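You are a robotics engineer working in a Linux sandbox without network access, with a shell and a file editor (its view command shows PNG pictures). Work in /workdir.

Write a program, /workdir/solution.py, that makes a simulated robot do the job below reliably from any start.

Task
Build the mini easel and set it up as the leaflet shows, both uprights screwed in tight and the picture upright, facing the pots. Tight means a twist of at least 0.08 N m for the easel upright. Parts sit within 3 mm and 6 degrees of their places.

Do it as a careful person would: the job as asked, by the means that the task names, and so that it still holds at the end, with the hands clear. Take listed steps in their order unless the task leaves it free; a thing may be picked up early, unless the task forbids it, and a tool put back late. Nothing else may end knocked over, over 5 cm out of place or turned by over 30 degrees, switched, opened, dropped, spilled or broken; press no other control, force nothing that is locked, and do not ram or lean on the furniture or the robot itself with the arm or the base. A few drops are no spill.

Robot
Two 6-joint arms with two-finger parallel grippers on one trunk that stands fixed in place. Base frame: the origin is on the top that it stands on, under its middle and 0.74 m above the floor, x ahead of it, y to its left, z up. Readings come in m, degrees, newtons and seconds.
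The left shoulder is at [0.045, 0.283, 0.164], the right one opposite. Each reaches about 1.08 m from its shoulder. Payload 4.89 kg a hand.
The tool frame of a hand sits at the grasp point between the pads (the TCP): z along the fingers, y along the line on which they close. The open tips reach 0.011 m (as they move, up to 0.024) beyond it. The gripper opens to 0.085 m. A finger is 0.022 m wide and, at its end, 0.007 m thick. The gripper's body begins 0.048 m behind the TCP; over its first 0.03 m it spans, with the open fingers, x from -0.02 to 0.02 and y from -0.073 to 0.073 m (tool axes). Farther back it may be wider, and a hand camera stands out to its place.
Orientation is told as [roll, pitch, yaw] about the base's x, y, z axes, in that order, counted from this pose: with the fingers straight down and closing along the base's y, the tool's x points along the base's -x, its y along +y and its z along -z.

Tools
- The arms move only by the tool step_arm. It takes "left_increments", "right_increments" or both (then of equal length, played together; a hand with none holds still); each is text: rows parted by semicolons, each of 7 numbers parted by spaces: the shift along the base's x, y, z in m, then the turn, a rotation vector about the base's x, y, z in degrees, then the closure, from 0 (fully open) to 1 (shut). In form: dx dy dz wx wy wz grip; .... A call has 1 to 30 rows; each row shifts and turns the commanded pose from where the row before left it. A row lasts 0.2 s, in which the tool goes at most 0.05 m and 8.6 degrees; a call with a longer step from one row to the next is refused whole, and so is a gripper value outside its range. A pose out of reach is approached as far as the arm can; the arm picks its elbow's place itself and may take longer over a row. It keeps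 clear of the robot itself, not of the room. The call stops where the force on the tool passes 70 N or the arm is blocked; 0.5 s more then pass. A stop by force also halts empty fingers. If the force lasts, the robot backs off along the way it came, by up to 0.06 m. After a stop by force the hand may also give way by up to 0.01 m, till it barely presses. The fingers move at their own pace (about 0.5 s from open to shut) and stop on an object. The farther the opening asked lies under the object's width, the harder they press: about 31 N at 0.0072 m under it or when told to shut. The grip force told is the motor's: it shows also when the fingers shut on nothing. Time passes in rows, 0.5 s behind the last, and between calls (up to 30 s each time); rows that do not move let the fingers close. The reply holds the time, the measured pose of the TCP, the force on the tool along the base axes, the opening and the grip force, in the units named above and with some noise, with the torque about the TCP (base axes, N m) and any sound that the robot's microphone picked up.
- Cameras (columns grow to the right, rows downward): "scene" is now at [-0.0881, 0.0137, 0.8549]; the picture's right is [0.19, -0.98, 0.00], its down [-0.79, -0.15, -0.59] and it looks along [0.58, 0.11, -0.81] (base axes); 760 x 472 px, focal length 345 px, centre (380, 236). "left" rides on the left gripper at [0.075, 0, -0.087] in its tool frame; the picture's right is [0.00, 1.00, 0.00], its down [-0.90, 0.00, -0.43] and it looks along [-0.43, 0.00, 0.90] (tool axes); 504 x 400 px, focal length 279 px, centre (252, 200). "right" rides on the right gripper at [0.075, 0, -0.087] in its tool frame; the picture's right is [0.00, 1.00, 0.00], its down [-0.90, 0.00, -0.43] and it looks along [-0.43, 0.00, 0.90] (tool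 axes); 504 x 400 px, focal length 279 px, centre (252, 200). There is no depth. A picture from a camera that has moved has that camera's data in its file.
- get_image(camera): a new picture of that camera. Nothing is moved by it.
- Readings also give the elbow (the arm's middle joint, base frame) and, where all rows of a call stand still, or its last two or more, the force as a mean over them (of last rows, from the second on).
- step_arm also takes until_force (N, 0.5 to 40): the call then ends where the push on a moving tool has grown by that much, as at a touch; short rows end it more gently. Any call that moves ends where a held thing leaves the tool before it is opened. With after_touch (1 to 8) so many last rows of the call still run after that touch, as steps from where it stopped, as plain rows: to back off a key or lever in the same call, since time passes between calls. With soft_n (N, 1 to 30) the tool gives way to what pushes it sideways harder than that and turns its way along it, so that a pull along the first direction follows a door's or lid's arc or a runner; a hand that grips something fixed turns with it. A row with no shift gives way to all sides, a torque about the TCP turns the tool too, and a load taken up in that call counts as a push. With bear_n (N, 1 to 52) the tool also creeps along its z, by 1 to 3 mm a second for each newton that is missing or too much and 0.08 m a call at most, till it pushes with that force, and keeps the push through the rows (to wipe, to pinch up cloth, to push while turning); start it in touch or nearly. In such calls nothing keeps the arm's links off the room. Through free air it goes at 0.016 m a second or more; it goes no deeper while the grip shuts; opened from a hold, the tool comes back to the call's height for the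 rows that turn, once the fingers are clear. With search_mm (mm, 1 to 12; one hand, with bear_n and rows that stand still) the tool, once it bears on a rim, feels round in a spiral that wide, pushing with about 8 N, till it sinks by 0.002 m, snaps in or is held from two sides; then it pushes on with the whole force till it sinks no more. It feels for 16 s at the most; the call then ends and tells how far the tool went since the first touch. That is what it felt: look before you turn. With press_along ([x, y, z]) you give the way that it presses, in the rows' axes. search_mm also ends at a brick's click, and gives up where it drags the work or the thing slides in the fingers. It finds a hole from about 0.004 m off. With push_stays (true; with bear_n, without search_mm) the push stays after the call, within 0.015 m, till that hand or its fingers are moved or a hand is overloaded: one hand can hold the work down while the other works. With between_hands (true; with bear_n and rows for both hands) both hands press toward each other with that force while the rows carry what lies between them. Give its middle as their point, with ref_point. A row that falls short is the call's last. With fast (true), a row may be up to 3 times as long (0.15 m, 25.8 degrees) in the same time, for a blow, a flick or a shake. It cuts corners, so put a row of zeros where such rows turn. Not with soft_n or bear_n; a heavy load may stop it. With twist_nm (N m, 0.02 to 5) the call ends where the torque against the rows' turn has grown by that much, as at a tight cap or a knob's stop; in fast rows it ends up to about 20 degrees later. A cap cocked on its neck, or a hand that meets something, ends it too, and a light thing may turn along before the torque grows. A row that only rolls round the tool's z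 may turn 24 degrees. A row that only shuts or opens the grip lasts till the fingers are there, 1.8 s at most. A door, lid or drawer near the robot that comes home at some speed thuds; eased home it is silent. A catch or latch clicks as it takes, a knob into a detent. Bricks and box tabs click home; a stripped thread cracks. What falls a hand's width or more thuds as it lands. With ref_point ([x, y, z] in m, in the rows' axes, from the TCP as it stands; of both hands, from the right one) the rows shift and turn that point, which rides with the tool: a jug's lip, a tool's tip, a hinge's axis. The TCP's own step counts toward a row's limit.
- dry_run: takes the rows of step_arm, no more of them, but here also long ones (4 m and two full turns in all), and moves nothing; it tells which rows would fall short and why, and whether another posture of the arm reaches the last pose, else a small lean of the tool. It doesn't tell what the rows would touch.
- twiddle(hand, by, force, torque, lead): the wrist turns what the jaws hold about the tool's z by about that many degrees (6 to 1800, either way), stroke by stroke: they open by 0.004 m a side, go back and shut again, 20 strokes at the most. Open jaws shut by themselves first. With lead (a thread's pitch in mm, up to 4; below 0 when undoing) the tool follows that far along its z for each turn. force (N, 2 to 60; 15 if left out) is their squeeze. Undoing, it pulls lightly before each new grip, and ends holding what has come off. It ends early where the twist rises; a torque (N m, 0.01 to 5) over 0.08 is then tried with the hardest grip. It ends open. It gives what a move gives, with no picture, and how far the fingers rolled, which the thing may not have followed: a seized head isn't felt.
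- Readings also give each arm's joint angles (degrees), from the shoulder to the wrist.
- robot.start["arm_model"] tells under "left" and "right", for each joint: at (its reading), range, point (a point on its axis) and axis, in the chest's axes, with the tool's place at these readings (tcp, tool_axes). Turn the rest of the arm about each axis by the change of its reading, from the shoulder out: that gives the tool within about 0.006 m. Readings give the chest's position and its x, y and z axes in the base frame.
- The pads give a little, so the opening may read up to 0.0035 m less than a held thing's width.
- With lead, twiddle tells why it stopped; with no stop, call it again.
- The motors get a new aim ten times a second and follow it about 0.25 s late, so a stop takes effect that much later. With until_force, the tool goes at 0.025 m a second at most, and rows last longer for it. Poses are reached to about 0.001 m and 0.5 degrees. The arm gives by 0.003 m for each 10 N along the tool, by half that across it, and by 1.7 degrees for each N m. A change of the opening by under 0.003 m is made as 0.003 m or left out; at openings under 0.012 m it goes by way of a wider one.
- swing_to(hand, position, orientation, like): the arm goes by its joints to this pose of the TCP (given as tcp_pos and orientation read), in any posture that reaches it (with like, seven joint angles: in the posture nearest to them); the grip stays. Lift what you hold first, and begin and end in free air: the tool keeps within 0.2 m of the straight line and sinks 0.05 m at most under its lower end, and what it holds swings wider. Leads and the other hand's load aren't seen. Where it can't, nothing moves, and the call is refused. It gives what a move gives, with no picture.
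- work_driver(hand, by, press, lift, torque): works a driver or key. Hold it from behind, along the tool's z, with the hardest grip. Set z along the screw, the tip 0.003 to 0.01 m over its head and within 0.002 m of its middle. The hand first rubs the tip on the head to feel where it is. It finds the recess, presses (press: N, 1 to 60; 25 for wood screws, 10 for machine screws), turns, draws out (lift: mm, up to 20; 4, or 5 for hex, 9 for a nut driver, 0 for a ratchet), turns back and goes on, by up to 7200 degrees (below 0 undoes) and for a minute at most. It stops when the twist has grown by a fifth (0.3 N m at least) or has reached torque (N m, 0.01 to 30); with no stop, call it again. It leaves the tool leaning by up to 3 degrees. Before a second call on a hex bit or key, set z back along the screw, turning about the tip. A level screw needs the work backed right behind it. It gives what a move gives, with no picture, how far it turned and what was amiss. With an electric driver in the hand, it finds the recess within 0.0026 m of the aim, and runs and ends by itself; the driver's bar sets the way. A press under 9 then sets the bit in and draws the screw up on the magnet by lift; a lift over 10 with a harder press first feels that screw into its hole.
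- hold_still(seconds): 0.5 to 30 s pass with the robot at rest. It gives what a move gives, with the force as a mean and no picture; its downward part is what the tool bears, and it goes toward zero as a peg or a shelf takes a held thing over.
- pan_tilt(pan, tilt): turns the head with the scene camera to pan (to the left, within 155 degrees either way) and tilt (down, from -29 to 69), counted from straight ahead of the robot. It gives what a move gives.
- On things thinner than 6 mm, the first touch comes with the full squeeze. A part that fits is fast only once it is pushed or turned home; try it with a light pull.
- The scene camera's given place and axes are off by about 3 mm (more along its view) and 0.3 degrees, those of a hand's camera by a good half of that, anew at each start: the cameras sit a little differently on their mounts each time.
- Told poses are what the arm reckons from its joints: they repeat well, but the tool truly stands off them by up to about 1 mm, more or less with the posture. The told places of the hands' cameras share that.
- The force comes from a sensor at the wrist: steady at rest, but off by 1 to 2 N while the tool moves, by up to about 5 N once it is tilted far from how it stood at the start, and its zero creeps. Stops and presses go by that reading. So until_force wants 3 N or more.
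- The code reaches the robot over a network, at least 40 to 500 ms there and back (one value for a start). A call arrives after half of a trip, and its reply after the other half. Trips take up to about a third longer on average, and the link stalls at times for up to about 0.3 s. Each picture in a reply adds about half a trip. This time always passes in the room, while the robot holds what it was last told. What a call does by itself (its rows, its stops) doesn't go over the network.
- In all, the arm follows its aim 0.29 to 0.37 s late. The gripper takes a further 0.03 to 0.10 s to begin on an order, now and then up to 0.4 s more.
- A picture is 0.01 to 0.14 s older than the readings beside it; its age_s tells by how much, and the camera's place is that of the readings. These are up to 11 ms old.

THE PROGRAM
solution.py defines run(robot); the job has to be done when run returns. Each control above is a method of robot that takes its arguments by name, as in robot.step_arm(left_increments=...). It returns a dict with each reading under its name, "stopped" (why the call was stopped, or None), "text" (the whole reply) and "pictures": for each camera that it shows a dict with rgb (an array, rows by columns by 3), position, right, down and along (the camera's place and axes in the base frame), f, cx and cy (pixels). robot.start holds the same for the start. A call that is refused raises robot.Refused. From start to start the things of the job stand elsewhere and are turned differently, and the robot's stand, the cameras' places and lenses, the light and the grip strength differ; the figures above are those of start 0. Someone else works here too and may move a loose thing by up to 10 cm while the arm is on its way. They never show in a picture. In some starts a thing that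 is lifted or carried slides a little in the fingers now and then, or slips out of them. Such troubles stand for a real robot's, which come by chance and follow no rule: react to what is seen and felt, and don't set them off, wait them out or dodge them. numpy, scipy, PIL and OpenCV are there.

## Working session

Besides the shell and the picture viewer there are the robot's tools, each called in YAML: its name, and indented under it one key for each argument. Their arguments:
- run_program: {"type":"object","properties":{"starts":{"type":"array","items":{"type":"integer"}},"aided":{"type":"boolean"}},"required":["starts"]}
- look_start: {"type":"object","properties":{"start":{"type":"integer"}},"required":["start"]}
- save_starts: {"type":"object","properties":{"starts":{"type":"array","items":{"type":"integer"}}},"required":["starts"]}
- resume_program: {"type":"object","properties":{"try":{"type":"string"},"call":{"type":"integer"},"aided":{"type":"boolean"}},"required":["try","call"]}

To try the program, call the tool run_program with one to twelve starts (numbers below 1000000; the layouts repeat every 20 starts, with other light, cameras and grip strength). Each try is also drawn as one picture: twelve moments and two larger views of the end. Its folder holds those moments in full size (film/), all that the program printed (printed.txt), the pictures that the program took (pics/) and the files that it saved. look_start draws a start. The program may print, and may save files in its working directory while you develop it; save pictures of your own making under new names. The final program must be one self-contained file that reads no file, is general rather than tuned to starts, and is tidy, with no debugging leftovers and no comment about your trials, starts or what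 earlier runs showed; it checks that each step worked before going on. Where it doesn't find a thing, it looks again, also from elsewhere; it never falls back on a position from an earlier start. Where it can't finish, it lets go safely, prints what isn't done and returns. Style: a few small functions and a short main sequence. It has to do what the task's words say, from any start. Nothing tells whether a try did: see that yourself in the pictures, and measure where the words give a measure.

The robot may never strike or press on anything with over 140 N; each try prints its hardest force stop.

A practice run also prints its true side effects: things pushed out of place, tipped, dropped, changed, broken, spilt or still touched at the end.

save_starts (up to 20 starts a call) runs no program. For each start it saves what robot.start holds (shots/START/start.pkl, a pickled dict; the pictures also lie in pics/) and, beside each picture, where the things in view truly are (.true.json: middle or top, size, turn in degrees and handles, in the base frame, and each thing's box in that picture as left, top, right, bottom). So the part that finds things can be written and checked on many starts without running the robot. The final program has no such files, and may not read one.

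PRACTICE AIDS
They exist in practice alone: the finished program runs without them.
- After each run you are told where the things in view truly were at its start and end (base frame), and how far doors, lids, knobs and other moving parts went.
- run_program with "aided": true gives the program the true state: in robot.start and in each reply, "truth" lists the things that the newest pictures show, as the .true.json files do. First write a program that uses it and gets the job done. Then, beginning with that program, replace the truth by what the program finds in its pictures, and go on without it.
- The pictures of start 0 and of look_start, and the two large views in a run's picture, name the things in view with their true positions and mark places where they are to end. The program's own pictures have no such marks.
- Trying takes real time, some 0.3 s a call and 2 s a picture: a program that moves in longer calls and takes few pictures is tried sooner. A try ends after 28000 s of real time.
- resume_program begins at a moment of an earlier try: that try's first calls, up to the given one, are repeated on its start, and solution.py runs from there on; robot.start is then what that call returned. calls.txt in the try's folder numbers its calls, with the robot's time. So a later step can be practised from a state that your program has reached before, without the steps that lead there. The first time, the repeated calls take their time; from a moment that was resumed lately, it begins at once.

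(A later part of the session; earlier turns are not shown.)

```bash
cd /workdir; cat src/c_robot.py src/d_arm.py
```

```text
# ---------------------------------------------------------------- the robot's own shape

def finger_tip(opening):
    """How far the finger tips reach beyond the TCP."""
    return np.sqrt(57.5 ** 2 - (opening / 2 - 5.5) ** 2) - 33


@lru_cache(None)
def hand_solids(opening):
    """Pads, finger linkages and palm in the tool frame."""
    y, tip = opening / 2, finger_tip(opening)
    solids = []
    for side in (-1, 1):
        pad = product((-11, 11), (y, y + 7.5), (tip - 37.5, tip))
        back = [(x, y + out, tip - up) for x in (-13.5, 13.5) for out, up in ((7, 16), (2, 38), (2, 50), (31, 45), (32, 56))]
        link = [(x, out, z) for x in (-19.5, 19.5) for out, z in
                ((y + 2, tip - 41), (y + 13, tip - 40), (y + 32, tip - 54), (62 + y / 7, -60 - y / 2), (62, -93), (7, -80))]
        solids += [Solid(np.array(list(corners)) * (1, side, 1)) for corners in (pad, back, link)]
    return solids + [block((-20, 20), (-37, 37), (-95, -56)), block((-36, 36), (-37, 37), (-95, -68))]


@lru_cache(None)
def hand_balls(opening):
    """Balls (x, y, z, radius) that fill the hand, with a margin that grows away from the tips."""
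    balls = []
    for solid in hand_solids(opening):
        ends = solid.corners[ConvexHull(solid.corners).simplices]
        shares = np.array([s for s in product(range(4), repeat=3) if sum(s) == 3]) / 3
        points = np.vstack([solid.corners, (shares @ ends).reshape(-1, 3)])
        points = points[np.unique((points // 9).astype(int), axis=0, return_index=True)[1]]
        points = np.unique(np.vstack([solid.corners, points]), axis=0)
        balls += [(*point, np.clip(-point[2] / 10, 1, 5)) for point in points]
    balls += [(0, 0, z, 43) for z in range(-180, -100, 15)]
    balls += [(82, 0, z, 21) for z in (-92, -103)] + [(x, 0, -115, 16) for x in (45, 62)]
    balls += [(-43, y, z, 18) for y in (-8, 8) for z in (-92, -108)]
    return np.array(balls)


def arm_balls(side, tools):
    """For tool poses: the arm's ball centres, their radii, the wrist's roll and the joints' slack."""
    x, z = tools[:, :3, 0], tools[:, :3, 2]
    foot, wrist = np.array([60, side * 420, 164]), tools[:, :3, 3] - 242 * z
    away = np.hypot(*(wrist - foot)[:, :2].T)
    pan = np.arctan2(*(wrist - foot)[:, 1::-1].T) + side * np.arcsin(134 / np.maximum(away, 134))
    ahead = np.column_stack([np.cos(pan), np.sin(pan), 0 * pan])
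    inward = -side * np.cross(Z, ahead)
    knuckle = unit(side * np.cross(inward, z))
    bend = wrist - 100 * knuckle
    fore = bend - 127 * inward
    out, up = ((fore - foot) * ahead).sum(1), (fore - foot)[:, 2]
    reach = np.hypot(out, up)
    lift = np.arctan2(out, up) - np.arccos(np.clip((425 ** 2 + reach ** 2 - 392 ** 2) / (850 * reach), -1, 1))
    upper = np.sin(lift)[:, None] * ahead + np.cos(lift)[:, None] * Z
    shoulder = foot + 138 * inward
    elbow = shoulder + 425 * upper
    tubes = [(shoulder + 20 * inward, shoulder - 60 * inward, 60, 3), (shoulder, shoulder + 100 * upper, 58, 5),
             (shoulder + 125 * upper, elbow, 50, 10), (elbow + 15 * inward, elbow - 131 * inward, 60, 4),
             (elbow - 131 * inward, fore, 42, 10), (fore - 20 * inward, bend, 44, 4),
             (bend - 20 * knuckle, wrist, 44, 4), (wrist - 20 * z, wrist + 50 * z, 44, 3)]
    centres = np.stack([a + (b - a) * t for a, b, _, count in tubes for t in np.linspace(0, 1, count)], 1)
    radii = np.concatenate([[radius + 6] * count for _, _, radius, count in tubes])
    roll = np.degrees(np.arctan2((np.cross(x, knuckle) * z).sum(1), -(knuckle * x).sum(1)))
    square = np.degrees(np.arccos(np.abs((z * inward).sum(1)).clip(0, 1)))
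    slack = np.min([(805 - reach) / 2, (reach - 170) / 2, (away - 190) / 2, square - 22, 170 - np.abs(roll)], axis=0)
    return centres, radii, roll, slack


def gaps(centres, radii, things):
    """For each set of balls, the least room that they leave to the table and to the things."""
    room = (centres[..., 2] - radii).min(1)
    for thing in things:
        near = np.linalg.norm(centres - thing.centre(), axis=-1) - radii < thing.radius + 30
        if near.any():
            distance = np.full(near.shape, np.inf)
            distance[near] = np.min([solid.distance(thing.pose, centres[near]) for solid in thing.solids], axis=0)
            room = np.minimum(room, (distance - radii).min(1))
    return room


def glide(start, end, laps=0, pace=40):
    """Poses from start to end, eased at both ends; the turn about the vertical may take extra laps."""
    change = Rotation.from_matrix(end[:3, :3] @ start[:3, :3].T)
    yaw = (np.degrees(2 * np.arctan2(*change.as_quat()[2:])) + 180) % 360 - 180 + 360 * laps
    tip = (Rotation.from_rotvec(-yaw * Z, degrees=True) * change).as_rotvec(degrees=True)
    travel = end[:3, 3] - start[:3, 3]
    rows = max(np.linalg.norm(travel) / pace, np.hypot(yaw, np.linalg.norm(tip)) / 8)
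    count = int(np.ceil(rows + 2)) if rows > 0.3 else 1
    speed = np.minimum(np.minimum(np.arange(count) + 1, count - np.arange(count)), 3)
    share = (np.cumsum(speed) / speed.sum())[:, None]
    turns = Rotation.from_rotvec(share * yaw * Z, degrees=True) * Rotation.from_rotvec(share * tip, degrees=True)
    poses = np.tile(start, (count, 1, 1))
    poses[:, :3, :3], poses[:, :3, 3] = turns.as_matrix() @ start[:3, :3], start[:3, 3] + share * travel
    return poses


# ---------------------------------------------------------------- moving

class Arm:
    """One arm: its readings, the room that it has, and its moves."""

    def __init__(self, robot, name):
        self.robot, self.name, self.side = robot, name, 1 if name == 'left' else -1
        self.held, self.hold = None, None   # the thing in the fingers and its pose in the tool frame
        self.other, self.width, self.mount = None, 85, np.eye(4)
        self.read(robot.start)
        self.aim = self.pose
        self.home = shift(450, self.side * 400, 340) @ DOWN

    def read(self, reply):
        turned = Rotation.from_euler('xyz', reply[self.name + '_orientation'], degrees=True)
        self.pose = pose(turned.as_matrix(), 1000 * np.array(reply[self.name + '_tcp_pos'])) @ DOWN
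        self.opening = 1000 * reply[self.name + '_opening']
        self.force = np.array(reply[self.name + '_wrist_force'])
        self.reply = reply
        if self.held:
            self.held.pose = self.pose @ self.hold

    def balls(self):
        """The whole arm as it stands, coarsely."""
        centres, radii = arm_balls(self.side, self.pose[None])[:2]
        hand = np.array([(0, 0, -130, 45), (70, 0, -100, 35), (0, 0, -10, 45)]
                        + [(0, y, z, 45) for y in (-35, 35) for z in (-75, -25)])
        return np.vstack([centres[0], apply(self.pose, hand[:, :3])]), np.r_[radii, hand[:, 3]]

    def room(self, tools, things, opening=None, load=None, alone=False):
        """For each tool pose, the least room left to things, the table, the other arm and the joints' limits."""
        tools = np.reshape(tools, (-1, 4, 4))
        centres, radii, _, slack = arm_balls(self.side, tools)
        hand = hand_balls(round(np.clip(self.opening if opening is None else opening, 0, 85)))
        if load is not None:
            hand = np.vstack([hand, np.column_stack([load, np.full(len(load), 3)])])
        centres, radii = np.hstack([centres, apply(tools, hand[:, :3])]), np.r_[radii, hand[:, 3]]
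        room = np.minimum(slack, gaps(centres, radii, things))
        if not alone:
            few = np.r_[0:len(radii) - len(hand), len(radii) - len(hand):len(radii):5]
            others, sizes = self.other.balls()
            apart = np.linalg.norm(centres[:, few, None] - others, axis=-1) - radii[few, None] - sizes
            room = np.minimum(room, apart.min((1, 2)))
        return room

    def leg(self, start, end, pace=40):
        """The poses from start to end that keep the wrist's roll within its range, or None."""
        options = [glide(start, end, laps, pace) for laps in (0, -1, 1)]
        for poses in sorted(options, key=len):
            roll = arm_balls(self.side, np.concatenate([start[None], poses]))[2]
            if np.abs(np.diff(roll)).max() < 40:
                return poses

    def route(self, start, goal, things, **shape):
        """The first free way to the goal: straight, over the things, or round by a place in between."""
        need = min(6, self.room([start, goal], things, **shape).min() - 0.5)
        lifted = lambda frame, z: shift(z=max(0, z - frame[2, 3])) @ frame
        heights = np.arange(min(start[2, 3], goal[2, 3]) + 40, 500, 45)
        ways = [[]] + [[lifted(start, z), lifted(goal, z)] for z in heights]
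        for z, (x, y), like in product(heights[::2], [(600, self.side * 150), (480, self.side * 330)], (start, goal)):
            ways.append([lifted(start, z), shift(x, y, z) @ turn(Z, heading(like) + 180) @ DOWN, lifted(goal, z)])
        for way in ways:
            legs = []
            for a, b in zip([start] + way, way + [goal]):
                if not np.allclose(a, b) or b is goal:
                    legs.append(self.leg(a, b))
                    if legs[-1] is None or self.room(self.leg(a, b, 15), things, **shape).min() < need:
                        break
            else:
                return np.concatenate(legs)

    def play(self, poses, **guards):
        """Sends the poses as rows, and tells why the arm stopped early, if it did."""
        grip = np.clip(1 - self.width / 85, 0, 1)
        for first in range(0, len(poses), 30):
            rows = []
            for target in poses[first:first + 30]:
                rows.append(np.r_[between(self.aim, target) * ([0.001] * 3 + [1] * 3), grip])
                self.aim = target
            text = '; '.join(' '.join('%.6f' % value for value in row) for row in rows)
            self.read(self.robot.step_arm(**{self.name + '_increments': text}, **guards))
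            if self.reply['stopped'] or 'bear_n' in guards or 'soft_n' in guards:
                self.aim = self.pose
            if self.reply['stopped']:
                return self.reply['stopped']

    def line(self, goal, pace=40, **guards):
        return self.play(glide(self.aim, goal, pace=pace), **guards)

    def fingers(self, width):
        self.width = width
        self.play([self.aim])

    def travel(self, goal, things):
        load = apply(self.hold, self.held.skin()) if self.held else None
        poses = self.route(self.aim, goal, [thing for thing in things if thing is not self.held], load=load)
        if poses is None:
            raise Trouble('no free way for the %s arm' % self.name)
        stopped = self.play(poses)
        if stopped:
            raise Trouble('the %s arm was stopped: %s' % (self.name, stopped))


def viewpoint(target, distance, orientation):
    """The tool pose with this orientation that shows the target well, clear of the fingers."""
    return shift(*target) @ pose(orientation[:3, :3]) @ shift(0.2 * distance - 75, 0, 87 - distance)
```

```bash
cd /workdir; cat src/e_see.py; cat lib.sh; cat dv2.py
```

```text
# ---------------------------------------------------------------- seeing

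# Colours as log(red / green) and log(blue / green) less the table's, and how far they scatter.
COLOURS = {'table': (0, 0, 0.06), 'wood': (0.19, -0.19, 0.11), 'green': (-0.43, 0, 0.2), 'white': (-0.1, 0.17, 0.1),
           'pink': (0.4, 0.35, 0.22), 'blue': (-0.7, 0.9, 0.55), 'steel': (-0.1, 0.2, 0.12)}
TABLE_GRID = shift(-100, -760, 0) @ np.diag([2.5, 2.5, 1, 1]), (340, 608)


class View:
    """A picture, its camera, and the pixels that the robot itself leaves free."""

    def __init__(self, picture, arms, arm=None):
        turned = np.column_stack([picture[key] for key in ('right', 'down', 'along')])
        self.told = pose(Rotation.from_matrix(turned).as_matrix(), 1000 * np.array(picture['position']))
        self.lens = np.array([[picture['f'], 0, picture['cx'] - 0.5], [0, picture['f'], picture['cy'] - 0.5], [0, 0, 1]])
        self.arm, self.rgb = arm, np.asarray(picture['rgb'], np.float32)
        logs = np.log(cv2.GaussianBlur(self.rgb, (0, 0), 0.7) + 4)
        self.chroma = logs[..., ::2] - logs[..., 1:2]
        hidden = np.zeros(self.rgb.shape[:2], np.uint8)
        for each in arms:
            for solid in hand_solids(round(np.clip(each.opening, 0, 85))):
                self.paint(hidden, apply(each.pose, solid.corners))
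            if each is not arm:
                ball = np.vstack([apply(turn(axis, 90), circle(1, 12)) for axis in (X, Y, Z)])
                for centre, radius in zip(*each.balls()):
                    self.paint(hidden, centre + 1.15 * radius * ball)
        self.free = 1 - cv2.dilate(hidden, np.ones((9, 9), np.uint8))
        table = np.zeros_like(hidden)
        self.paint(table, list(product((320, 700), (-490, 490), [0])))
        self.tone = np.median(self.chroma[(table * self.free) > 0], axis=0)

    @property
    def camera(self):
        return self.told @ self.arm.mount if self.arm else self.told

    def project(self, points):
        """Pixels and depths of points."""
        local = apply(inv(self.camera), points) @ self.lens.T
        return local[:, :2] / np.maximum(local[:, 2:], 1), local[:, 2]

    def paint(self, mask, corners):
        """Fills the outline of a convex body, as far as it lies before the camera."""
        corners = np.array(corners, float)
        depth = self.project(corners)[1] - 15
        cuts = [corners[i] + (corners[j] - corners[i]) * depth[i] / (depth[i] - depth[j])
                for i, j in product(np.flatnonzero(depth > 0), np.flatnonzero(depth <= 0))]
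        corners = np.array([*corners[depth > 0], *cuts])
        if len(corners):
            cv2.fillConvexPoly(mask, cv2.convexHull(self.project(corners)[0].round().astype(np.int32)), 1)

    def likeness(self, colour, chroma):
        *centre, scatter = COLOURS[colour]
        return 1 / (1 + (((chroma - self.tone - centre) / scatter) ** 2).sum(-1) ** 2)

    def from_above(self, image, height):
        """An image of this camera, laid on the level plane at that height."""
        frame = inv(self.camera) @ shift(z=height) @ TABLE_GRID[0]
        warp = self.lens @ frame[:3, [1, 0, 3]]
        rows, columns = TABLE_GRID[1]
        flat = cv2.warpPerspective(image.astype(np.float32), warp, (columns, rows), flags=cv2.WARP_INVERSE_MAP | 1)
        return flat * (warp[2, 0] * np.arange(columns) + warp[2, 1] * np.arange(rows)[:, None] + warp[2, 2] > 0)


def outline(view, thing, things, gap=4):
    """Points on the thing's visible outline and hole rims, their outward image directions and their colours."""
    eye, found = view.camera[:3, 3], []
    loops = [(apply(thing.pose, solid.corners), solid, 1) for solid in thing.solids]
    for x, y, z, radius, facing in thing.holes:
        rim = apply(thing.pose, circle(radius) + (x, y, z))
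        if facing * unit(eye - rim[0]) @ thing.pose[:3, 2] > 0.35:
            loops.append((rim, thing.solids[0], -1))
    for corners, solid, sign in loops:
        pixels, depth = view.project(corners)
        order = cv2.convexHull(pixels.astype(np.float32), returnPoints=False)[:, 0]
        a, b = order, np.roll(order, -1)
        lengths = np.linalg.norm(pixels[b] - pixels[a], axis=1) * (np.minimum(depth[a], depth[b]) > 10)
        ends = np.cumsum(lengths)
        at = np.arange(1, ends[-1], max(ends[-1] / 400, gap if sign > 0 else gap / 2))
        i = np.searchsorted(ends, at)
        share = (1 - (ends[i] - at) / lengths[i]) / depth[b[i]]
        share = share / (share + (ends[i] - at) / lengths[i] / depth[a[i]])
        points = corners[a[i]] + share[:, None] * (corners[b[i]] - corners[a[i]])
        normals = sign * unit(pixels[b[i]] - pixels[a[i]])[:, ::-1] * (1, -1)
        spots = view.project(points)[0].round().astype(int)
        keep = ((spots > 3) & (spots < np.array(view.free.shape[::-1]) - 4)).all(1)
        keep[keep] = view.free[spots[keep, 1], spots[keep, 0]] > 0
        beside = points + np.c_[normals, np.zeros(len(normals))] @ view.camera[:3, :3].T * (0.6 if sign > 0 else 0)
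        for other in things:
            for piece in other.solids:
                if piece is not solid or other is not thing:
                    probe = eye + (beside[keep] - eye) * (2 if other is thing and sign > 0 and piece.colour == solid.colour else 1)
                    keep[keep] = ~piece.hides(other.pose, eye, probe)
        found += [(point, normal, solid.colour, sign < 0) for point, normal in zip(points[keep], normals[keep])]
    return [np.array(column) for column in zip(*found)]


def find_edges(view, pixels, normals, colours, reach):
    """Along each normal, the offset of the likeliest border of that colour, and how clear it is."""
    offsets = np.arange(-reach - 3, reach + 3.1, 0.5)
    line = pixels[:, None] + offsets[:, None] * normals[:, None]
    sideways = normals[:, None, ::-1] * (1, -1)
    sample = lambda image, at: cv2.remap(image, at.astype(np.float32), None, cv2.INTER_LINEAR, borderMode=cv2.BORDER_REPLICATE)
    rgb = np.mean([sample(view.rgb, line + k * sideways) for k in (-1.2, 0, 1.2)], axis=0)
    opponent = rgb @ np.array([[2, -2, 0], [0, -2, 2], [0.33, 0.33, 0.33]]).T / (rgb.mean((1, 2), keepdims=True) + 30)
    slope = np.linalg.norm(opponent[:, 4:] - opponent[:, :-4], axis=-1)[:, 2:-2]
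    chroma, like = sample(view.chroma, line), np.zeros(line.shape[:2])
    for colour in set(colours):
        like[colours == colour] = view.likeness(colour, chroma[colours == colour])
    inner, outer = like[:, :-8], like[:, 8:]
    clear = np.sqrt(slope) * (0.15 + inner) * (1 - 0.6 * outer) * (sample(view.free, line) > 0)[:, 4:-4]
    peaks = (slope[:, 1:-1] >= slope[:, 2:]) & (slope[:, 1:-1] > slope[:, :-2])
    offsets = offsets[5:-5]
    best = (clear[:, 1:-1] * peaks * np.exp(-0.5 * (offsets / reach) ** 2)).argmax(1)
    rows = np.arange(len(best))
    before, peak, after = (slope[rows, best + k] for k in range(3))
    fine = 0.25 * (before - after) / np.minimum(before - 2 * peak + after, -1e-6)
    return offsets[best] + fine.clip(-0.3, 0.3), clear[rows, best + 1] * peaks[rows, best] * (peak > 0.05)


def fit(group, views, things, spread, reach=12, calibrate=False):
    """Moves a rigid group of things until its outline lies on the pictures' edges.

    spread: how far the group may be off in shift and turn; reach: how far, in mm, edges are sought at first.
    Returns the share of the outline, and of the hole rims, that is confirmed.
    """
    start, moved = [thing.pose for thing in group], np.zeros(12)
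    pivot, arm = shift(*group[0].centre()), views[0].arm
    mount = as_step(arm.mount) if calibrate else np.zeros(6)
    stiffness = 1 / np.r_[spread, np.array([2, 2, 2, 0.2, 0.2, 0.2]) * (1 if calibrate else 1e-3)] ** 2
    near = [thing for thing in things if thing not in group and thing.pose is not None] + group
    for stage in (1, 0.7, 0.45, 0.3, 0.15, 0.05, 0):
        slopes, misses, weights, slack, rims = [], [], [], [], []
        for view, thing in product(views, group):
            seen = outline(view, thing, near)
            if seen:
                points, normals, colours, is_rim = seen
                pixels, depth = view.project(points)
                scale = view.lens[0, 0] / depth
                offsets, clear = find_edges(view, pixels, normals, colours, round(2.5 + stage * reach * scale.mean()))
                local = np.c_[normals, -((pixels - view.lens[:2, 2]) * normals).sum(1) / view.lens[0, 0]] * scale[:, None]
                push, lever = local @ view.camera[:3, :3].T, points - pivot[:3, 3] - moved[:3]
                own = np.cross(apply(inv(view.camera), points), local)
                slopes.append(np.c_[push, np.radians(np.cross(lever, push)), -local, -np.radians(own)])
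                misses.append(offsets), weights.append(np.minimum(clear / 0.3, 1)), rims.append(is_rim)
                slack.append(0.6 + (0.4 if view.arm else 4) * scale + 0.5 * stage * reach * scale)
        if not slopes:
            return 0, 0
        slopes, misses, weights, slack, rims = map(np.concatenate, (slopes, misses, weights, slack, rims))
        step = np.zeros(12)
        for width in (2, 1, 0.7, 0.5):
            trust = weights / (1 + ((misses - slopes @ step) / (width * slack)) ** 2) ** 2 / (2 * slack) ** 2
            step = np.linalg.solve(slopes.T * trust @ slopes + np.diag(stiffness),
                                   slopes.T * trust @ misses - stiffness * (moved + np.r_[np.zeros(6), mount]))
        moved += step
        for thing, first in zip(group, start):
            thing.pose = pivot @ nudge(moved[:6]) @ inv(pivot) @ first
        if calibrate:
            arm.mount = nudge(mount + moved[6:])
    confirmed = (np.abs(misses - slopes @ step) < slack) & (weights > 0.25)
    return confirmed.sum() / max(len(confirmed), 30), confirmed[rims].sum() / max(rims.sum(), 10)


def spot(thing, rest, views, things):
    """Where on the table the pictures show the colour and the footprint of the thing, resting that way.

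    Returns the match (1 at best) and the pose.
    """
    main = thing.solids[0]
    corners = apply(rest, main.corners)
    low, high = corners[:, 2].min(), corners[:, 2].max()
    votes, seen = 0, 0
    for view in views:
        taken = np.zeros_like(view.free)
        for other in things:
            for solid in other.solids:
                view.paint(taken, apply(other.pose, solid.corners))
        free = view.free * (1 - cv2.dilate(taken, np.ones((3, 3), np.uint8)))
        vote = (2 * view.likeness(main.colour, view.chroma) - 1) * free
        for height in low + (high - low) * np.array([0.2, 0.55, 0.9]):
            votes, seen = votes + view.from_above(vote, height), seen + view.from_above(free, height)
    evidence, best = votes / np.maximum(seen, 2), (-1, None)
    middle = (corners.min(0) + corners.max(0)) * (0.5, 0.5, 0)
    size = int(np.linalg.norm((corners - middle)[:, :2], axis=1).max() / 2.5) + 8
    upright = main.is_round and abs(rest[2, 2]) > 0.9
    for yaw in [0] if upright else np.arange(0, 180, min(10, 180 / size)):
        placed = turn(Z, yaw) @ shift(*-middle) @ rest
        inside = np.zeros((2 * size + 1,) * 2, np.uint8)
        cv2.fillConvexPoly(inside, cv2.convexHull((apply(placed, main.corners)[:, 1::-1] / 2.5 + size).round().astype(np.int32)), 1)
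        around = cv2.dilate(inside, np.ones((13, 13), np.uint8)) - cv2.dilate(inside, np.ones((3, 3), np.uint8))
        match = cv2.filter2D(evidence, -1, 0.6 * inside / inside.sum() - 0.4 * around / around.sum(), borderType=0)
        row, column = np.unravel_index(match.argmax(), match.shape)
        if match[row, column] > best[0]:
            best = match[row, column], shift(*apply(TABLE_GRID[0], [(row, column, 0)])[0]) @ placed
    return best
#!/bin/bash
cd /workdir; cat src/a_geo.py src/b_parts.py src/c_robot.py src/d_arm.py src/e_see.py > lib.py
import json,glob,pickle,cv2,numpy as np,re
import lib as S
from lib import *
np.set_printoptions(precision=2,suppress=True,linewidth=150)
CAM=pose(np.column_stack([[0,1,0],unit(np.array([-0.9,0,-0.43])),unit(np.array([-0.43,0,0.9]))]),(75,0,-87))
class FakeArm:
    def __init__(s,name): s.name=name; s.side=1 if name=='left' else -1; s.mount=np.eye(4); s.opening=85; s.pose=None
    balls=Arm.balls
def pic(f):
    d=json.load(open(f[:-4]+'.json')); d['rgb']=cv2.imread(f)[:,:,::-1].copy(); return d
def camera(d): return pose(np.column_stack([d[k] for k in ('right','down','along')]),1000*np.array(d['position']))
def load_run(r,openings={}):
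    arms={n:FakeArm(n) for n in ('left','right')}
    fs=sorted(glob.glob(r+'/pics/*.png')); out={}
    for n in arms: arms[n].pose=camera(pic(r+f'/pics/000_{n}.png'))@inv(CAM)
    for f in fs:
        k=f.split('/')[-1][:-4]; n=k.split('_')[1]; d=pic(f)
        if n in arms: arms[n].pose=camera(d)@inv(CAM); arms[n].opening=openings.get(int(k[:3]),85)
        v=View(d,list(arms.values()),arms.get(n)); v.key=k; v.tool=arms[n].pose if n in arms else None; out[k]=v
    return out,arms
def truth(r):
    T=[]
    for f in sorted(glob.glob(r+'/pics/*.true.json')):
        for t in json.load(open(f))['things']:
            if not any(u['name']==t['name'] and np.linalg.norm(np.subtract(u['centre'],t['centre']))<0.03 for u in T): T.append(t)
    return T
def layout(n):
    return json.load(open(f'shots/{n%20}/pics/000_scene.true.json'))['things']
def draw(view,things,scale=2,edges=False,mask=True):
    im=cv2.resize(view.rgb[:,:,::-1].astype(np.uint8),None,fx=scale,fy=scale,interpolation=cv2.INTER_CUBIC)
    if mask:
        cs,_=cv2.findContours(cv2.resize(view.free,None,fx=scale,fy=scale,interpolation=0),cv2.RETR_LIST,cv2.CHAIN_APPROX_NONE); cv2.drawContours(im,cs,-1,(255,0,255),1)
    things=[t for t in things if t.pose is not None]
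    for t in things:
        s=outline(view,t,[u for u in things if u.name not in('table',) or u is t])
        if s and t.name!='post':
            px=view.project(s[0])[0]
            if edges: off,cl=find_edges(view,px,s[1],s[2],3)
            for i,p in enumerate(px):
                c=(0,255,255)
                if edges: c=(0,255,0) if abs(off[i])<0.7 and cl[i]>0.075 else (0,255,255) if abs(off[i])<1.5 and cl[i]>0.075 else (0,0,255)
                cv2.circle(im,tuple((((p+0.5)*scale-0.5)*8).round().astype(int)),int(5*min(scale,2)),c,-1,cv2.LINE_AA,3)
    cv2.putText(im,getattr(view,'key',''),(5,18),0,0.6,(0,255,255),1)
    return im
def grid(L,cols,out='view/a.png'):
    h=max(i.shape[0] for i in L); w=max(i.shape[1] for i in L); L=[np.pad(i,((0,h-i.shape[0]),(0,w-i.shape[1]),(0,0))) for i in L]
    while len(L)%cols: L.append(0*L[0])
    cv2.imwrite(out,np.vstack([np.hstack(L[i:i+cols]) for i in range(0,len(L),cols)]))
def show(T): return '(%.1f %.1f %.1f) yaw %.1f lean %.1f'%(*T[:3,3],heading(T),lean(T))
```

```bash
cd /workdir; cat t1.py t2.py mock0.py src/x_collect.py; cat all_truth.txt | head -60; ls runs; cat shots/0/pics/000_scene.true.json | head -c 2500
```

```text
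from dv2 import *
import sys,time
FLAT=np.array([10,10,0.3,0.05,0.05,10]); LOOSE=np.array([10,10,8,15,15,15])
def locate(th,rests,views,things,spread,flips=(0,180),reach=14):
    known=[t for t in things if t.pose is not None and t is not th]
    best=(-1,)
    for rest in rests:
        m,P=spot(th,rest,views,known)
        for f in flips:
            th.pose=P; c=shift(*th.centre()); th.pose=c@turn(Z,f)@inv(c)@P
            s,h=fit([th],views,known,spread,reach)
            print('   ',th.name,'match %.2f flip %d support %.2f rims %.2f'%(m,f,s,h),show(th.pose),th.centre())
            sc=s+h*0.5+m
            if sc>best[0]: best=(sc,th.pose)
    th.pose=best[1]
s=int(sys.argv[1]); V,arms=load_run(f'runs/013_start{s}')
for v in V.values(): v.tone=V['000_'+v.key[4:]].tone
keys=list(V); print(keys)
P=make_parts(); leaf=make_leaflet(); things=[leaf]+list(P.values())
t0=time.time()
locate(leaf,[np.eye(4)],[V['000_scene']],things,FLAT,reach=20) if 0 else None
lk=[k for k in keys if 'left' in k]; rk=[k for k in keys if 'right' in k]; sk=[k for k in keys if 'scene' in k]
views=[V[k] for k in sk[1:]+lk[:5]+rk[:5]]
for t in layout(s): print(t['name'],t['centre'],t['yaw'],t['tilt'])
t=[t for t in truth(f'runs/013_start{s}') if 'leaflet' in t['name']]
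if t: leaf.pose=shift(*(1000*np.array(t[0]['centre'][:2])))@turn(Z,t[0]['yaw'])
locate(P['base'],[np.eye(4)],views,things,FLAT)
for n,ks in (('left',lk),('right',rk)):
    print(n,fit([P['base']],[V[k] for k in ks[:5]],[],FLAT,3,True),as_step(arms[n].mount),show(P['base'].pose))
locate(P['canvas'],[shift(z=9)],views,things,FLAT,(0,))
locate(P['ledge'],[shift(z=19)],views,things,FLAT)
locate(P['crest'],[shift(z=21)],views,things,FLAT,(0,))
for k in ('upright 1','upright 2'): locate(P[k],[shift(z=25)@turn(Y,90)],views,things,FLAT)
locate(P['clamp'],[shift(z=10)],views,things,LOOSE)
for k in ('collar 1','collar 2','beaker','tub'): locate(P[k],[shift(z=5)],views,things,LOOSE,(0,))
print(time.time()-t0)
grid([draw(v,things,1.2,True) for v in views[1:]],3)
pickle.dump({t.name:t.pose for t in things},open(f'view/p{s}.pkl','wb'))
from dv2 import *
import sys
FLAT=np.array([10,10,0.3,0.05,0.05,10]); LOOSE=np.array([10,10,8,15,15,15])
NAMES={'posy':'canvas','clamp':'clamp','crest':'crest','beaker':'beaker','tub':'tub','collar':'collar','ledge':'ledge','upright':'upright'}
def prepare(s):
    r=f'runs/013_start{s}'; V,arms=load_run(r)
    for v in V.values(): v.tone=V['000_'+v.key[4:]].tone
    P=make_parts(); cnt={}
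    for t in layout(s):
        c=1000*np.array(t['centre']); n=[v for k,v in NAMES.items() if k in t['name'] and 'board' not in t['name']]
        if 'base' in t['name']: n=['base']
        if not n: continue
        n=n[0]
        if n in('collar','upright'): cnt[n]=cnt.get(n,0)+1; n+=' %d'%cnt[n]
        th=P[n]; R=turn(Z,t['yaw']) if 'upright' not in n else turn(Z,t['yaw']+90)@turn(Y,90)
        th.pose=shift(*c)@R@shift(*-th.middle); th.true=c; th.tilt=t['tilt']; th.yaw=t['yaw']
    keys=list(V); tags=[l.split(' left ')[0].split(' right ')[0][4:] for l in open(r+'/printed.txt') if l.startswith('PIC')]
    hk=[k for k in keys if 'scene' not in k and '000' not in k]
    for k,t in zip(hk,tags): V[k].tag=t
    for n in arms:
        vs=[V[k] for k in hk if n in k and V[k].tag in('base','survey')]
        if len(vs)>=3:
            b=P['base'].pose; fit([P['base']],vs,[],FLAT,4,True); print(n,as_step(arms[n].mount),P['base'].centre()-P['base'].true); P['base'].pose=b
    return V,hk,P,arms
def crop(view,things,th,size=300):
    px=view.project(apply(th.pose,th.corners))[0]; c=(px.min(0)+px.max(0))/2; h=(px.max(0)-px.min(0)).max()/2+8
    sc=max(1,min(8,round(size/h)))
    im=draw(view,things,sc,True,False); im=np.pad(im,((2000,2000),(2000,2000),(0,0))); x,y=(c*sc+2000).astype(int); k=int(h*sc)
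    return cv2.resize(im[y-k:y+k,x-k:x+k],(2*size,2*size),interpolation=cv2.INTER_AREA)
if __name__=='__main__':
    L=[]; want=sys.argv[1].split(',')
    for s in map(int,sys.argv[2:]):
        V,hk,P,arms=prepare(s)
        for n,th in P.items():
            if not any(w in n for w in want) or th.pose is None: continue
            vs=[V[k] for k in hk if any(a in V[k].tag and b in n for a,b in NAMES.items())]
            vs=[v for v in vs if np.linalg.norm(v.project([th.centre()])[0][0]-(252,135))<(90 if 'upright' in n else 35)]
            if not vs: continue
            r=fit([th],vs,list(P.values()),LOOSE,8); r=fit([th],vs,list(P.values()),LOOSE,2)
            print(s,n,np.round(r,2),'err',th.centre()-th.true,'yaw %.1f/%.0f lean %.1f/%.0f'%(heading(th.pose),th.yaw,lean(th.pose),th.tilt))
            L+=[crop(v,list(P.values()),th,230) for v in vs]
    grid(L[:16],4)
import sys,pickle,json,time,numpy as np,importlib
import solution as S
from scipy.spatial.transform import Rotation
class Mock:
    def __init__(s,n):
        s.start=pickle.load(open(f'shots/{n}/start.pkl','rb')); s.start['truth']=json.load(open(f'shots/{n}/pics/000_scene.true.json'))['things']; s.st=dict(s.start); s.t=0; s.n=0
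    def step_arm(s,**kw):
        for a in ('left','right'):
            if a+'_increments' in kw:
                for row in kw[a+'_increments'].split(';'):
                    r=np.array(row.split(),float); assert np.linalg.norm(r[:3])<=0.05 and np.linalg.norm(r[3:6])<=8.6,r
                    s.st[a+'_tcp_pos']=np.array(s.st[a+'_tcp_pos'])+r[:3]
                    s.st[a+'_orientation']=(Rotation.from_rotvec(r[3:6],degrees=True)*Rotation.from_euler('xyz',s.st[a+'_orientation'],degrees=True)).as_euler('xyz',degrees=True); s.t+=0.2
        s.t+=1; s.st['stopped']=None; return dict(s.st)
    def pan_tilt(s,**k): return s.st
    def get_image(s,camera): s.n+=1; return s.start
for n in map(int,sys.argv[1:]):
    m=Mock(n); t=time.time(); print('==',n); S.run(m); print('robot time',m.t,'pics',m.n,'cpu',time.time()-t)


def truth_things(reply):
    out = []
    for t in reply['truth']:
        c, s = 1000 * np.array(t['centre']), 1000 * np.array(t['size'])
        if 'leaflet' in t['name']:
            th = make_leaflet(); th.pose = shift(c[0], c[1], 0) @ turn(Z, t['yaw'])
        else:
            z = 1000 * np.array(t['foot_top_z'])
            if 'upright' in t['name'] and 'board' not in t['name']: s = np.array([16, 229, 16])
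            th = Thing(t['name'], [block((-s[0] / 2, s[0] / 2), (-s[1] / 2, s[1] / 2), z)]); th.pose = shift(c[0], c[1], 0) @ turn(Z, t['yaw'])
        th.yaw = t['yaw']; th.top = 1000 * t['foot_top_z'][1]
        out.append(th)
    return out


def run(robot):
    L, R = Arm(robot, 'left'), Arm(robot, 'right'); L.other, R.other = R, L
    things = truth_things(robot.start)
    have = any(t.name == 'leaflet' for t in things)
    if not have:
        th = make_leaflet(); th.pose = shift(200, 0, 0) @ turn(Z, 90); things.append(th)
    def look(arm, goals, tag):
        for g in goals:
            if arm.room(g, things)[0] > (0 if have else 10):
                try: arm.travel(g, things)
                except Trouble as e: print(tag, e); continue
                rep = robot.get_image(camera=arm.name)
                print('PIC', tag, arm.name, as_step(arm.pose).round(2).tolist())
                return rep
        print('NOPIC', tag)
    for a in (L, R):
        look(a, [viewpoint((x, a.side * 330, 0), 470, turn(Y, 12) @ DOWN) for x in (480, 450, 420)], 'survey')
    rep = robot.get_image(camera='scene')
    new = [t for t in truth_things(rep) if t.name == 'leaflet']
    if new and not have: things[-1] = new[0]; have = True
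    base = [t for t in things if 'base' in t.name][0]
    for a in (L, R):
        for yaw in (90, -90, 170 * a.side):
            look(a, [viewpoint(base.centre(), d, turn(Z, yaw) @ DOWN) for d in (280, 330, 380)], 'base')
        for t in things:
            c = t.centre(); c[2] = t.top
            if 'board' in t.name or 'base' in t.name or t.name == 'leaflet': continue
            mine = L if ('collar' not in t.name and 'upright' not in t.name and 'ledge' not in t.name) else R
            if mine is not a: continue
            yaw = t.yaw + (90 if 'upright' in t.name else 0)
            yaw = (yaw + 90) % 180 - 90
            if any(k in t.name for k in ('collar', 'tub', 'beaker')): yaw = 0
            if 'upright' in t.name and t is not [u for u in things if u.name == t.name][0]: continue
            look(a, [viewpoint(c, d, turn(Z, yaw + 50) @ DOWN) for d in (220, 280, 340)], t.name)
            look(a, [viewpoint(c, d, turn(Z, yaw) @ DOWN) for d in (160, 220, 280)], t.name)
        a.travel(a.home, things)
== start 0 [0.4038, 0.2482, 0.2594] [0.6535, -0.2823, 0.2604] [10.8, 54.0] [-0.0881  0.0137  0.8549] 345.0 279.1 279.1 [0.0001, 0.0, 0.1641]
  arched crest rail    [0.574, 0.381, 0.037] [0.144, 0.028, 0.032] -174.0 0 [0.021, 0.053] 
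  canvas clamp         [0.606, 0.249, 0.015] [0.144, 0.051, 0.02] -1.0 8 [-0.005, 0.035] 
  canvas ledge         [0.506, -0.183, 0.035] [0.18, 0.054, 0.031] 177.0 0 [0.019, 0.05] 
  canvas rest board    [0.539, 0.381, 0.013] [0.24, 0.28, 0.025] 96.0 0 [0.0, 0.025] 
  easel base           [0.508, 0.068, 0.013] [0.24, 0.15, 0.026] -1.0 0 [0.0, 0.026] 
  easel upright        [0.5, -0.297, 0.025] [0.016, 0.016, 0.229] 87.0 90 [0.016, 0.034] 
  easel upright        [0.503, -0.249, 0.025] [0.016, 0.016, 0.229] 87.0 90 [0.016, 0.034] 
  mini easel leaflet   [0.202, 0.144, 0.133] [0.42, 0.193, 0.265] 96.0 0 [0.0, 0.265] 
  paint tub            [0.319, 0.494, 0.023] [0.046, 0.046, 0.046] -36.0 0 [0.0, 0.047] 
  posy study canvas    [0.432, 0.369, 0.074] [0.18, 0.017, 0.13] 96.0 0 [0.009, 0.139] 
  rinsing beaker       [0.51, 0.458, 0.037] [0.044, 0.044, 0.055] 96.0 0 [0.009, 0.064] 
  spacer collar        [0.506, -0.41, 0.012] [0.044, 0.044, 0.024] 162.0 0 [0.0, 0.024] 
  spacer collar        [0.568, -0.069, 0.018] [0.044, 0.044, 0.024] 71.0 19 [-0.002, 0.038] 
  upright rest board   [0.505, -0.196, 0.013] [0.24, 0.28, 0.025] 87.0 0 [0.0, 0.025] 
== start 1 [0.5749, 0.2578, 0.3156] [0.5433, -0.1408, 0.2877] [0.0, 54.8] [-8.760e-02  1.000e-04  8.539e-01] 335.4 279.1 279.1 [0.0002, 0.0001, 0.164]
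  arched crest rail    [0.55, 0.237, 0.037] [0.144, 0.028, 0.032] 180.0 0 [0.021, 0.053] 
  canvas clamp         [0.389, 0.055, 0.009] [0.144, 0.051, 0.02] -90.0 7 [-0.008, 0.027] 
  canvas ledge         [0.484, -0.332, 0.035] [0.18, 0.054, 0.031] -177.0 0 [0.019, 0.05] 
  canvas rest board    [0.515, 0.24, 0.013] [0.24, 0.28, 0.025] 90.0 0 [0.0, 0.025] 
  easel base           [0.507, -0.022, 0.013] [0.24, 0.15, 0.026] 88.0 0 [0.0, 0.026] 
  easel upright        [0.488, -0.398, 0.025] [0.016, 0.016, 0.229] 93.0 90 [0.016, 0.034] 
  easel upright        [0.491, -0.446, 0.025] [0.016, 0.016, 0.229] 93.0 90 [0.016, 0.034] 
  mini easel leaflet   [0.201, -0.096, 0.133] [0.42, 0.193, 0.265] 97.0 0 [0.0, 0.265] 
  paint tub            [0.483, 0.405, 0.023] [0.046, 0.046, 0.046] -168.0 0 [0.0, 0.047] 
  posy study canvas    [0.407, 0.24, 0.074] [0.18, 0.017, 0.13] 90.0 0 [0.009, 0.139] 
  rinsing beaker       [0.495, 0.32, 0.037] [0.044, 0.044, 0.055] 90.0 0 [0.009, 0.064] 
  spacer collar        [0.494, -0.23, 0.021] [0.044, 0.044, 0.024] -144.0 0 [0.009, 0.033] 
  spacer collar        [0.58, -0.237, 0.021] [0.044, 0.044, 0.024] 103.0 0 [0.009, 0.033] 
  upright rest board   [0.485, -0.345, 0.013] [0.24, 0.28, 0.025] 93.0 0 [0.0, 0.025] 
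== start 2 [0.5396, 0.3115, 0.2676] [0.6002, -0.218, 0.345] [-6.6, 55.2] [-0.0886 -0.0083  0.8534] 283.4 279.1 279.1 [-0.0001, -0.0001, 0.1639]
  arched crest rail    [0.546, 0.29, 0.037] [0.144, 0.028, 0.032] -174.0 0 [0.021, 0.053] 
  canvas clamp         [0.554, 0.207, 0.023] [0.144, 0.051, 0.02] 6.0 0 [0.013, 0.033] 
  canvas ledge         [0.511, -0.277, 0.035] [0.18, 0.054, 0.031] -179.0 0 [0.019, 0.05] 
  canvas rest board    [0.511, 0.289, 0.013] [0.24, 0.28, 0.025] 96.0 0 [0.0, 0.025] 
  easel base           [0.512, -0.012, 0.013] [0.24, 0.15, 0.026] 100.0 0 [0.0, 0.026] 
  easel upright        [0.512, -0.343, 0.025] [0.016, 0.016, 0.229] 91.0 90 [0.016, 0.034] 
  easel upright        [0.513, -0.391, 0.025] [0.016, 0.016, 0.229] 91.0 90 [0.016, 0.034] 
  paint tub            [0.659, 0.366, 0.029] [0.046, 0.046, 0.046] -132.0 18 [-0.004, 0.061] 
  posy study canvas    [0.403, 0.279, 0.074] [0.18, 0.017, 0.13] 96.0 0 [0.009, 0.139] 
  rinsing beaker       [0.483, 0.367, 0.037] [0.044, 0.044, 0.055] 96.0 0 [0.009, 0.064] 
  spacer collar        [0.374, -0.109, 0.012] [0.044, 0.044, 0.024] 96.0 0 [0.0, 0.024] 
  spacer collar        [0.444, -0.495, 0.012] [0.044, 0.044, 0.024] 30.0 0 [0.0, 0.024] 
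  upright rest board   [0.511, -0.29, 0.013] [0.24, 0.28, 0.025] 91.0 0 [0.0, 0.025] 
== start 3 [0.5252, 0.1972, 0.2718] [0.5545, -0.2302, 0.2513] [-1.5, 54.3] [-0.0872 -0.0019  0.8546] 298.7 279.1 279.1 [-0.0001, -0.0002, 0.164]
  arched crest rail    [0.55, 0.237, 0.037] [0.144, 0.028, 0.032] 180.0 0 [0.021, 0.053] 
  canvas clamp         [0.657, 0.048, 0.009] [0.144, 0.051, 0.02] 81.0 7 [-0.008, 0.027] 
  canvas ledge         [0.515, -0.327, 0.035] [0.18, 0.054, 0.031] 180.0 0 [0.019, 0.05] 
  canvas rest board    [0.515, 0.24, 0.013] [0.24, 0.28, 0.025] 90.0 0 [0.0, 0.025] 
  easel base           [0.449, -0.059, 0.013] [0.24, 0.15, 0.026] 99.0 0 [0.0, 0.026] 
  easel upright        [0.515, -0.442, 0.025] [0.016, 0.016, 0.229] 90.0 90 [0.016, 0.034] 
  easel upright        [0.515, -0.394, 0.025] [0.016, 0.016, 0.229] 90.0 90 [0.016, 0.034] 
  mini easel leaflet   [0.215, -0.05, 0.133] [0.42, 0.193, 0.265] 90.0 0 [0.0, 0.265] 
  paint tub            [0.569, 0.329, 0.032] [0.046, 0.046, 0.046] 96.0 0 [0.009, 0.056] 
  posy study canvas    [0.407, 0.24, 0.074] [0.18, 0.017, 0.13] 90.0 0 [0.009, 0.139] 
  rinsing beaker       [0.466, 0.304, 0.037] [0.044, 0.044, 0.055] 63.0 0 [0.009, 0.064] 
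  spacer collar        [0.417, -0.23, 0.021] [0.044, 0.044, 0.024] 166.0 0 [0.009, 0.033] 
  spacer collar        [0.599, -0.145, 0.012] [0.044, 0.044, 0.024] -151.0 0 [0.0, 0.024] 
  upright rest board   [0.515, -0.34, 0.013] [0.24, 0.28, 0.025] 90.0 0 [0.0, 0.025] 
== start 4 [0.5975, 0.2698, 0.3409] [0.545, -0.1331, 0.3298] [2.6, 53.4] [-0.0863  0.0033  0.8557] 364.6 279.1 279.1 [0.0, 0.0001, 0.164]
002_start1
003_start1
004_start12
005_start4
006_start4
007_start4
008_start4
009_start4
010_start4
011_start4
012_start4
013_start100
013_start101
013_start102
013_start103
013_start104
013_start106
014_start100
014_start105
{"time_s": 0.0, "things": [{"name": "easel base", "centre": [0.508, 0.068, 0.013], "size": [0.24, 0.15, 0.026], "yaw": -1.0, "tilt": 0, "foot_top_z": [0.0, 0.026], "box": [366, 206, 429, 283]}, {"name": "spacer collar", "centre": [0.568, -0.069, 0.018], "size": [0.044, 0.044, 0.024], "yaw": 71.0, "tilt": 19, "foot_top_z": [-0.002, 0.038], "box": [439, 224, 455, 240]}, {"name": "spacer collar", "centre": [0.506, -0.41, 0.012], "size": [0.044, 0.044, 0.024], "yaw": 162.0, "tilt": 0, "foot_top_z": [0.0, 0.024], "box": [556, 260, 575, 278]}, {"name": "canvas ledge", "centre": [0.506, -0.183, 0.035], "size": [0.18, 0.054, 0.031], "yaw": 177.0, "tilt": 0, "foot_top_z": [0.019, 0.05], "box": [473, 223, 498, 283]}, {"name": "posy study canvas", "centre": [0.432, 0.369, 0.074], "size": [0.18, 0.017, 0.13], "yaw": 96.0, "tilt": 0, "foot_top_z": [0.009, 0.139], "box": [252, 215, 326, 251]}, {"name": "canvas clamp", "centre": [0.606, 0.249, 0.015], "size": [0.144, 0.051, 0.02], "yaw": -1.0, "tilt": 8, "foot_top_z": [-0.005, 0.035], "box": [334, 191, 362, 226]}, {"name": "arched crest rail", "centre": [0.574, 0.381, 0.037], "size": [0.144, 0.028, 0.032], "yaw": -174.0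, "tilt": 0, "foot_top_z": [0.021, 0.053], "box": [296, 189, 314, 219]}, {"name": "rinsing beaker", "centre": [0.51, 0.458, 0.037], "size": [0.044, 0.044, 0.055], "yaw": 96.0, "tilt": 0, "foot_top_z": [0.009, 0.064], "box": [265, 206, 282, 217]}, {"name": "paint tub", "centre": [0.319, 0.494, 0.023], "size": [0.046, 0.046, 0.046], "yaw": -36.0, "tilt": 0, "foot_top_z": [0.0, 0.047], "box": [227, 259, 248, 281]}, {"name": "easel upright", "centre": [0.5, -0.297, 0.025], "size": [0.016, 0.016, 0.229], "yaw": 87.0, "tilt": 90, "foot_top_z": [0.016, 0.034], "box": [523, 230, 529, 298]}, {"name": "easel upright", "centre": [0.503, -0.249, 0.025], "size": [0.016, 0.016, 0.229], "yaw": 87.0, "tilt": 90, "foot_top_z": [0.016, 0.034], "box": [504, 227, 513, 294]}, {"name": "mini easel leaflet", "centre": [0.202, 0.144, 0.133], "size": [0.42, 0.193, 0.265], "yaw": 96.0, "tilt": 0, "foot_top_z": [0.0, 0.265], "box": [224, 295, 452, 384]}, {"name": "upright rest board", "centre": [0.505, -0.196, 0.013], "size": [0.24, 0.28, 0.025], "yaw": 87.0, "tilt": 0, "foot_top_z": [0.0, 0.025], "box": [440, 214, 531, 311]}, {"name": "canvas rest board", "centre": [0.539, 0.381, 0.013], "size": [0.24, 0.28, 0.025], "yaw": 96.0, "tilt": 0, "foot_top_z": [0.0, 0.025], "box": [253, 185, 342, 260]}]}
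```

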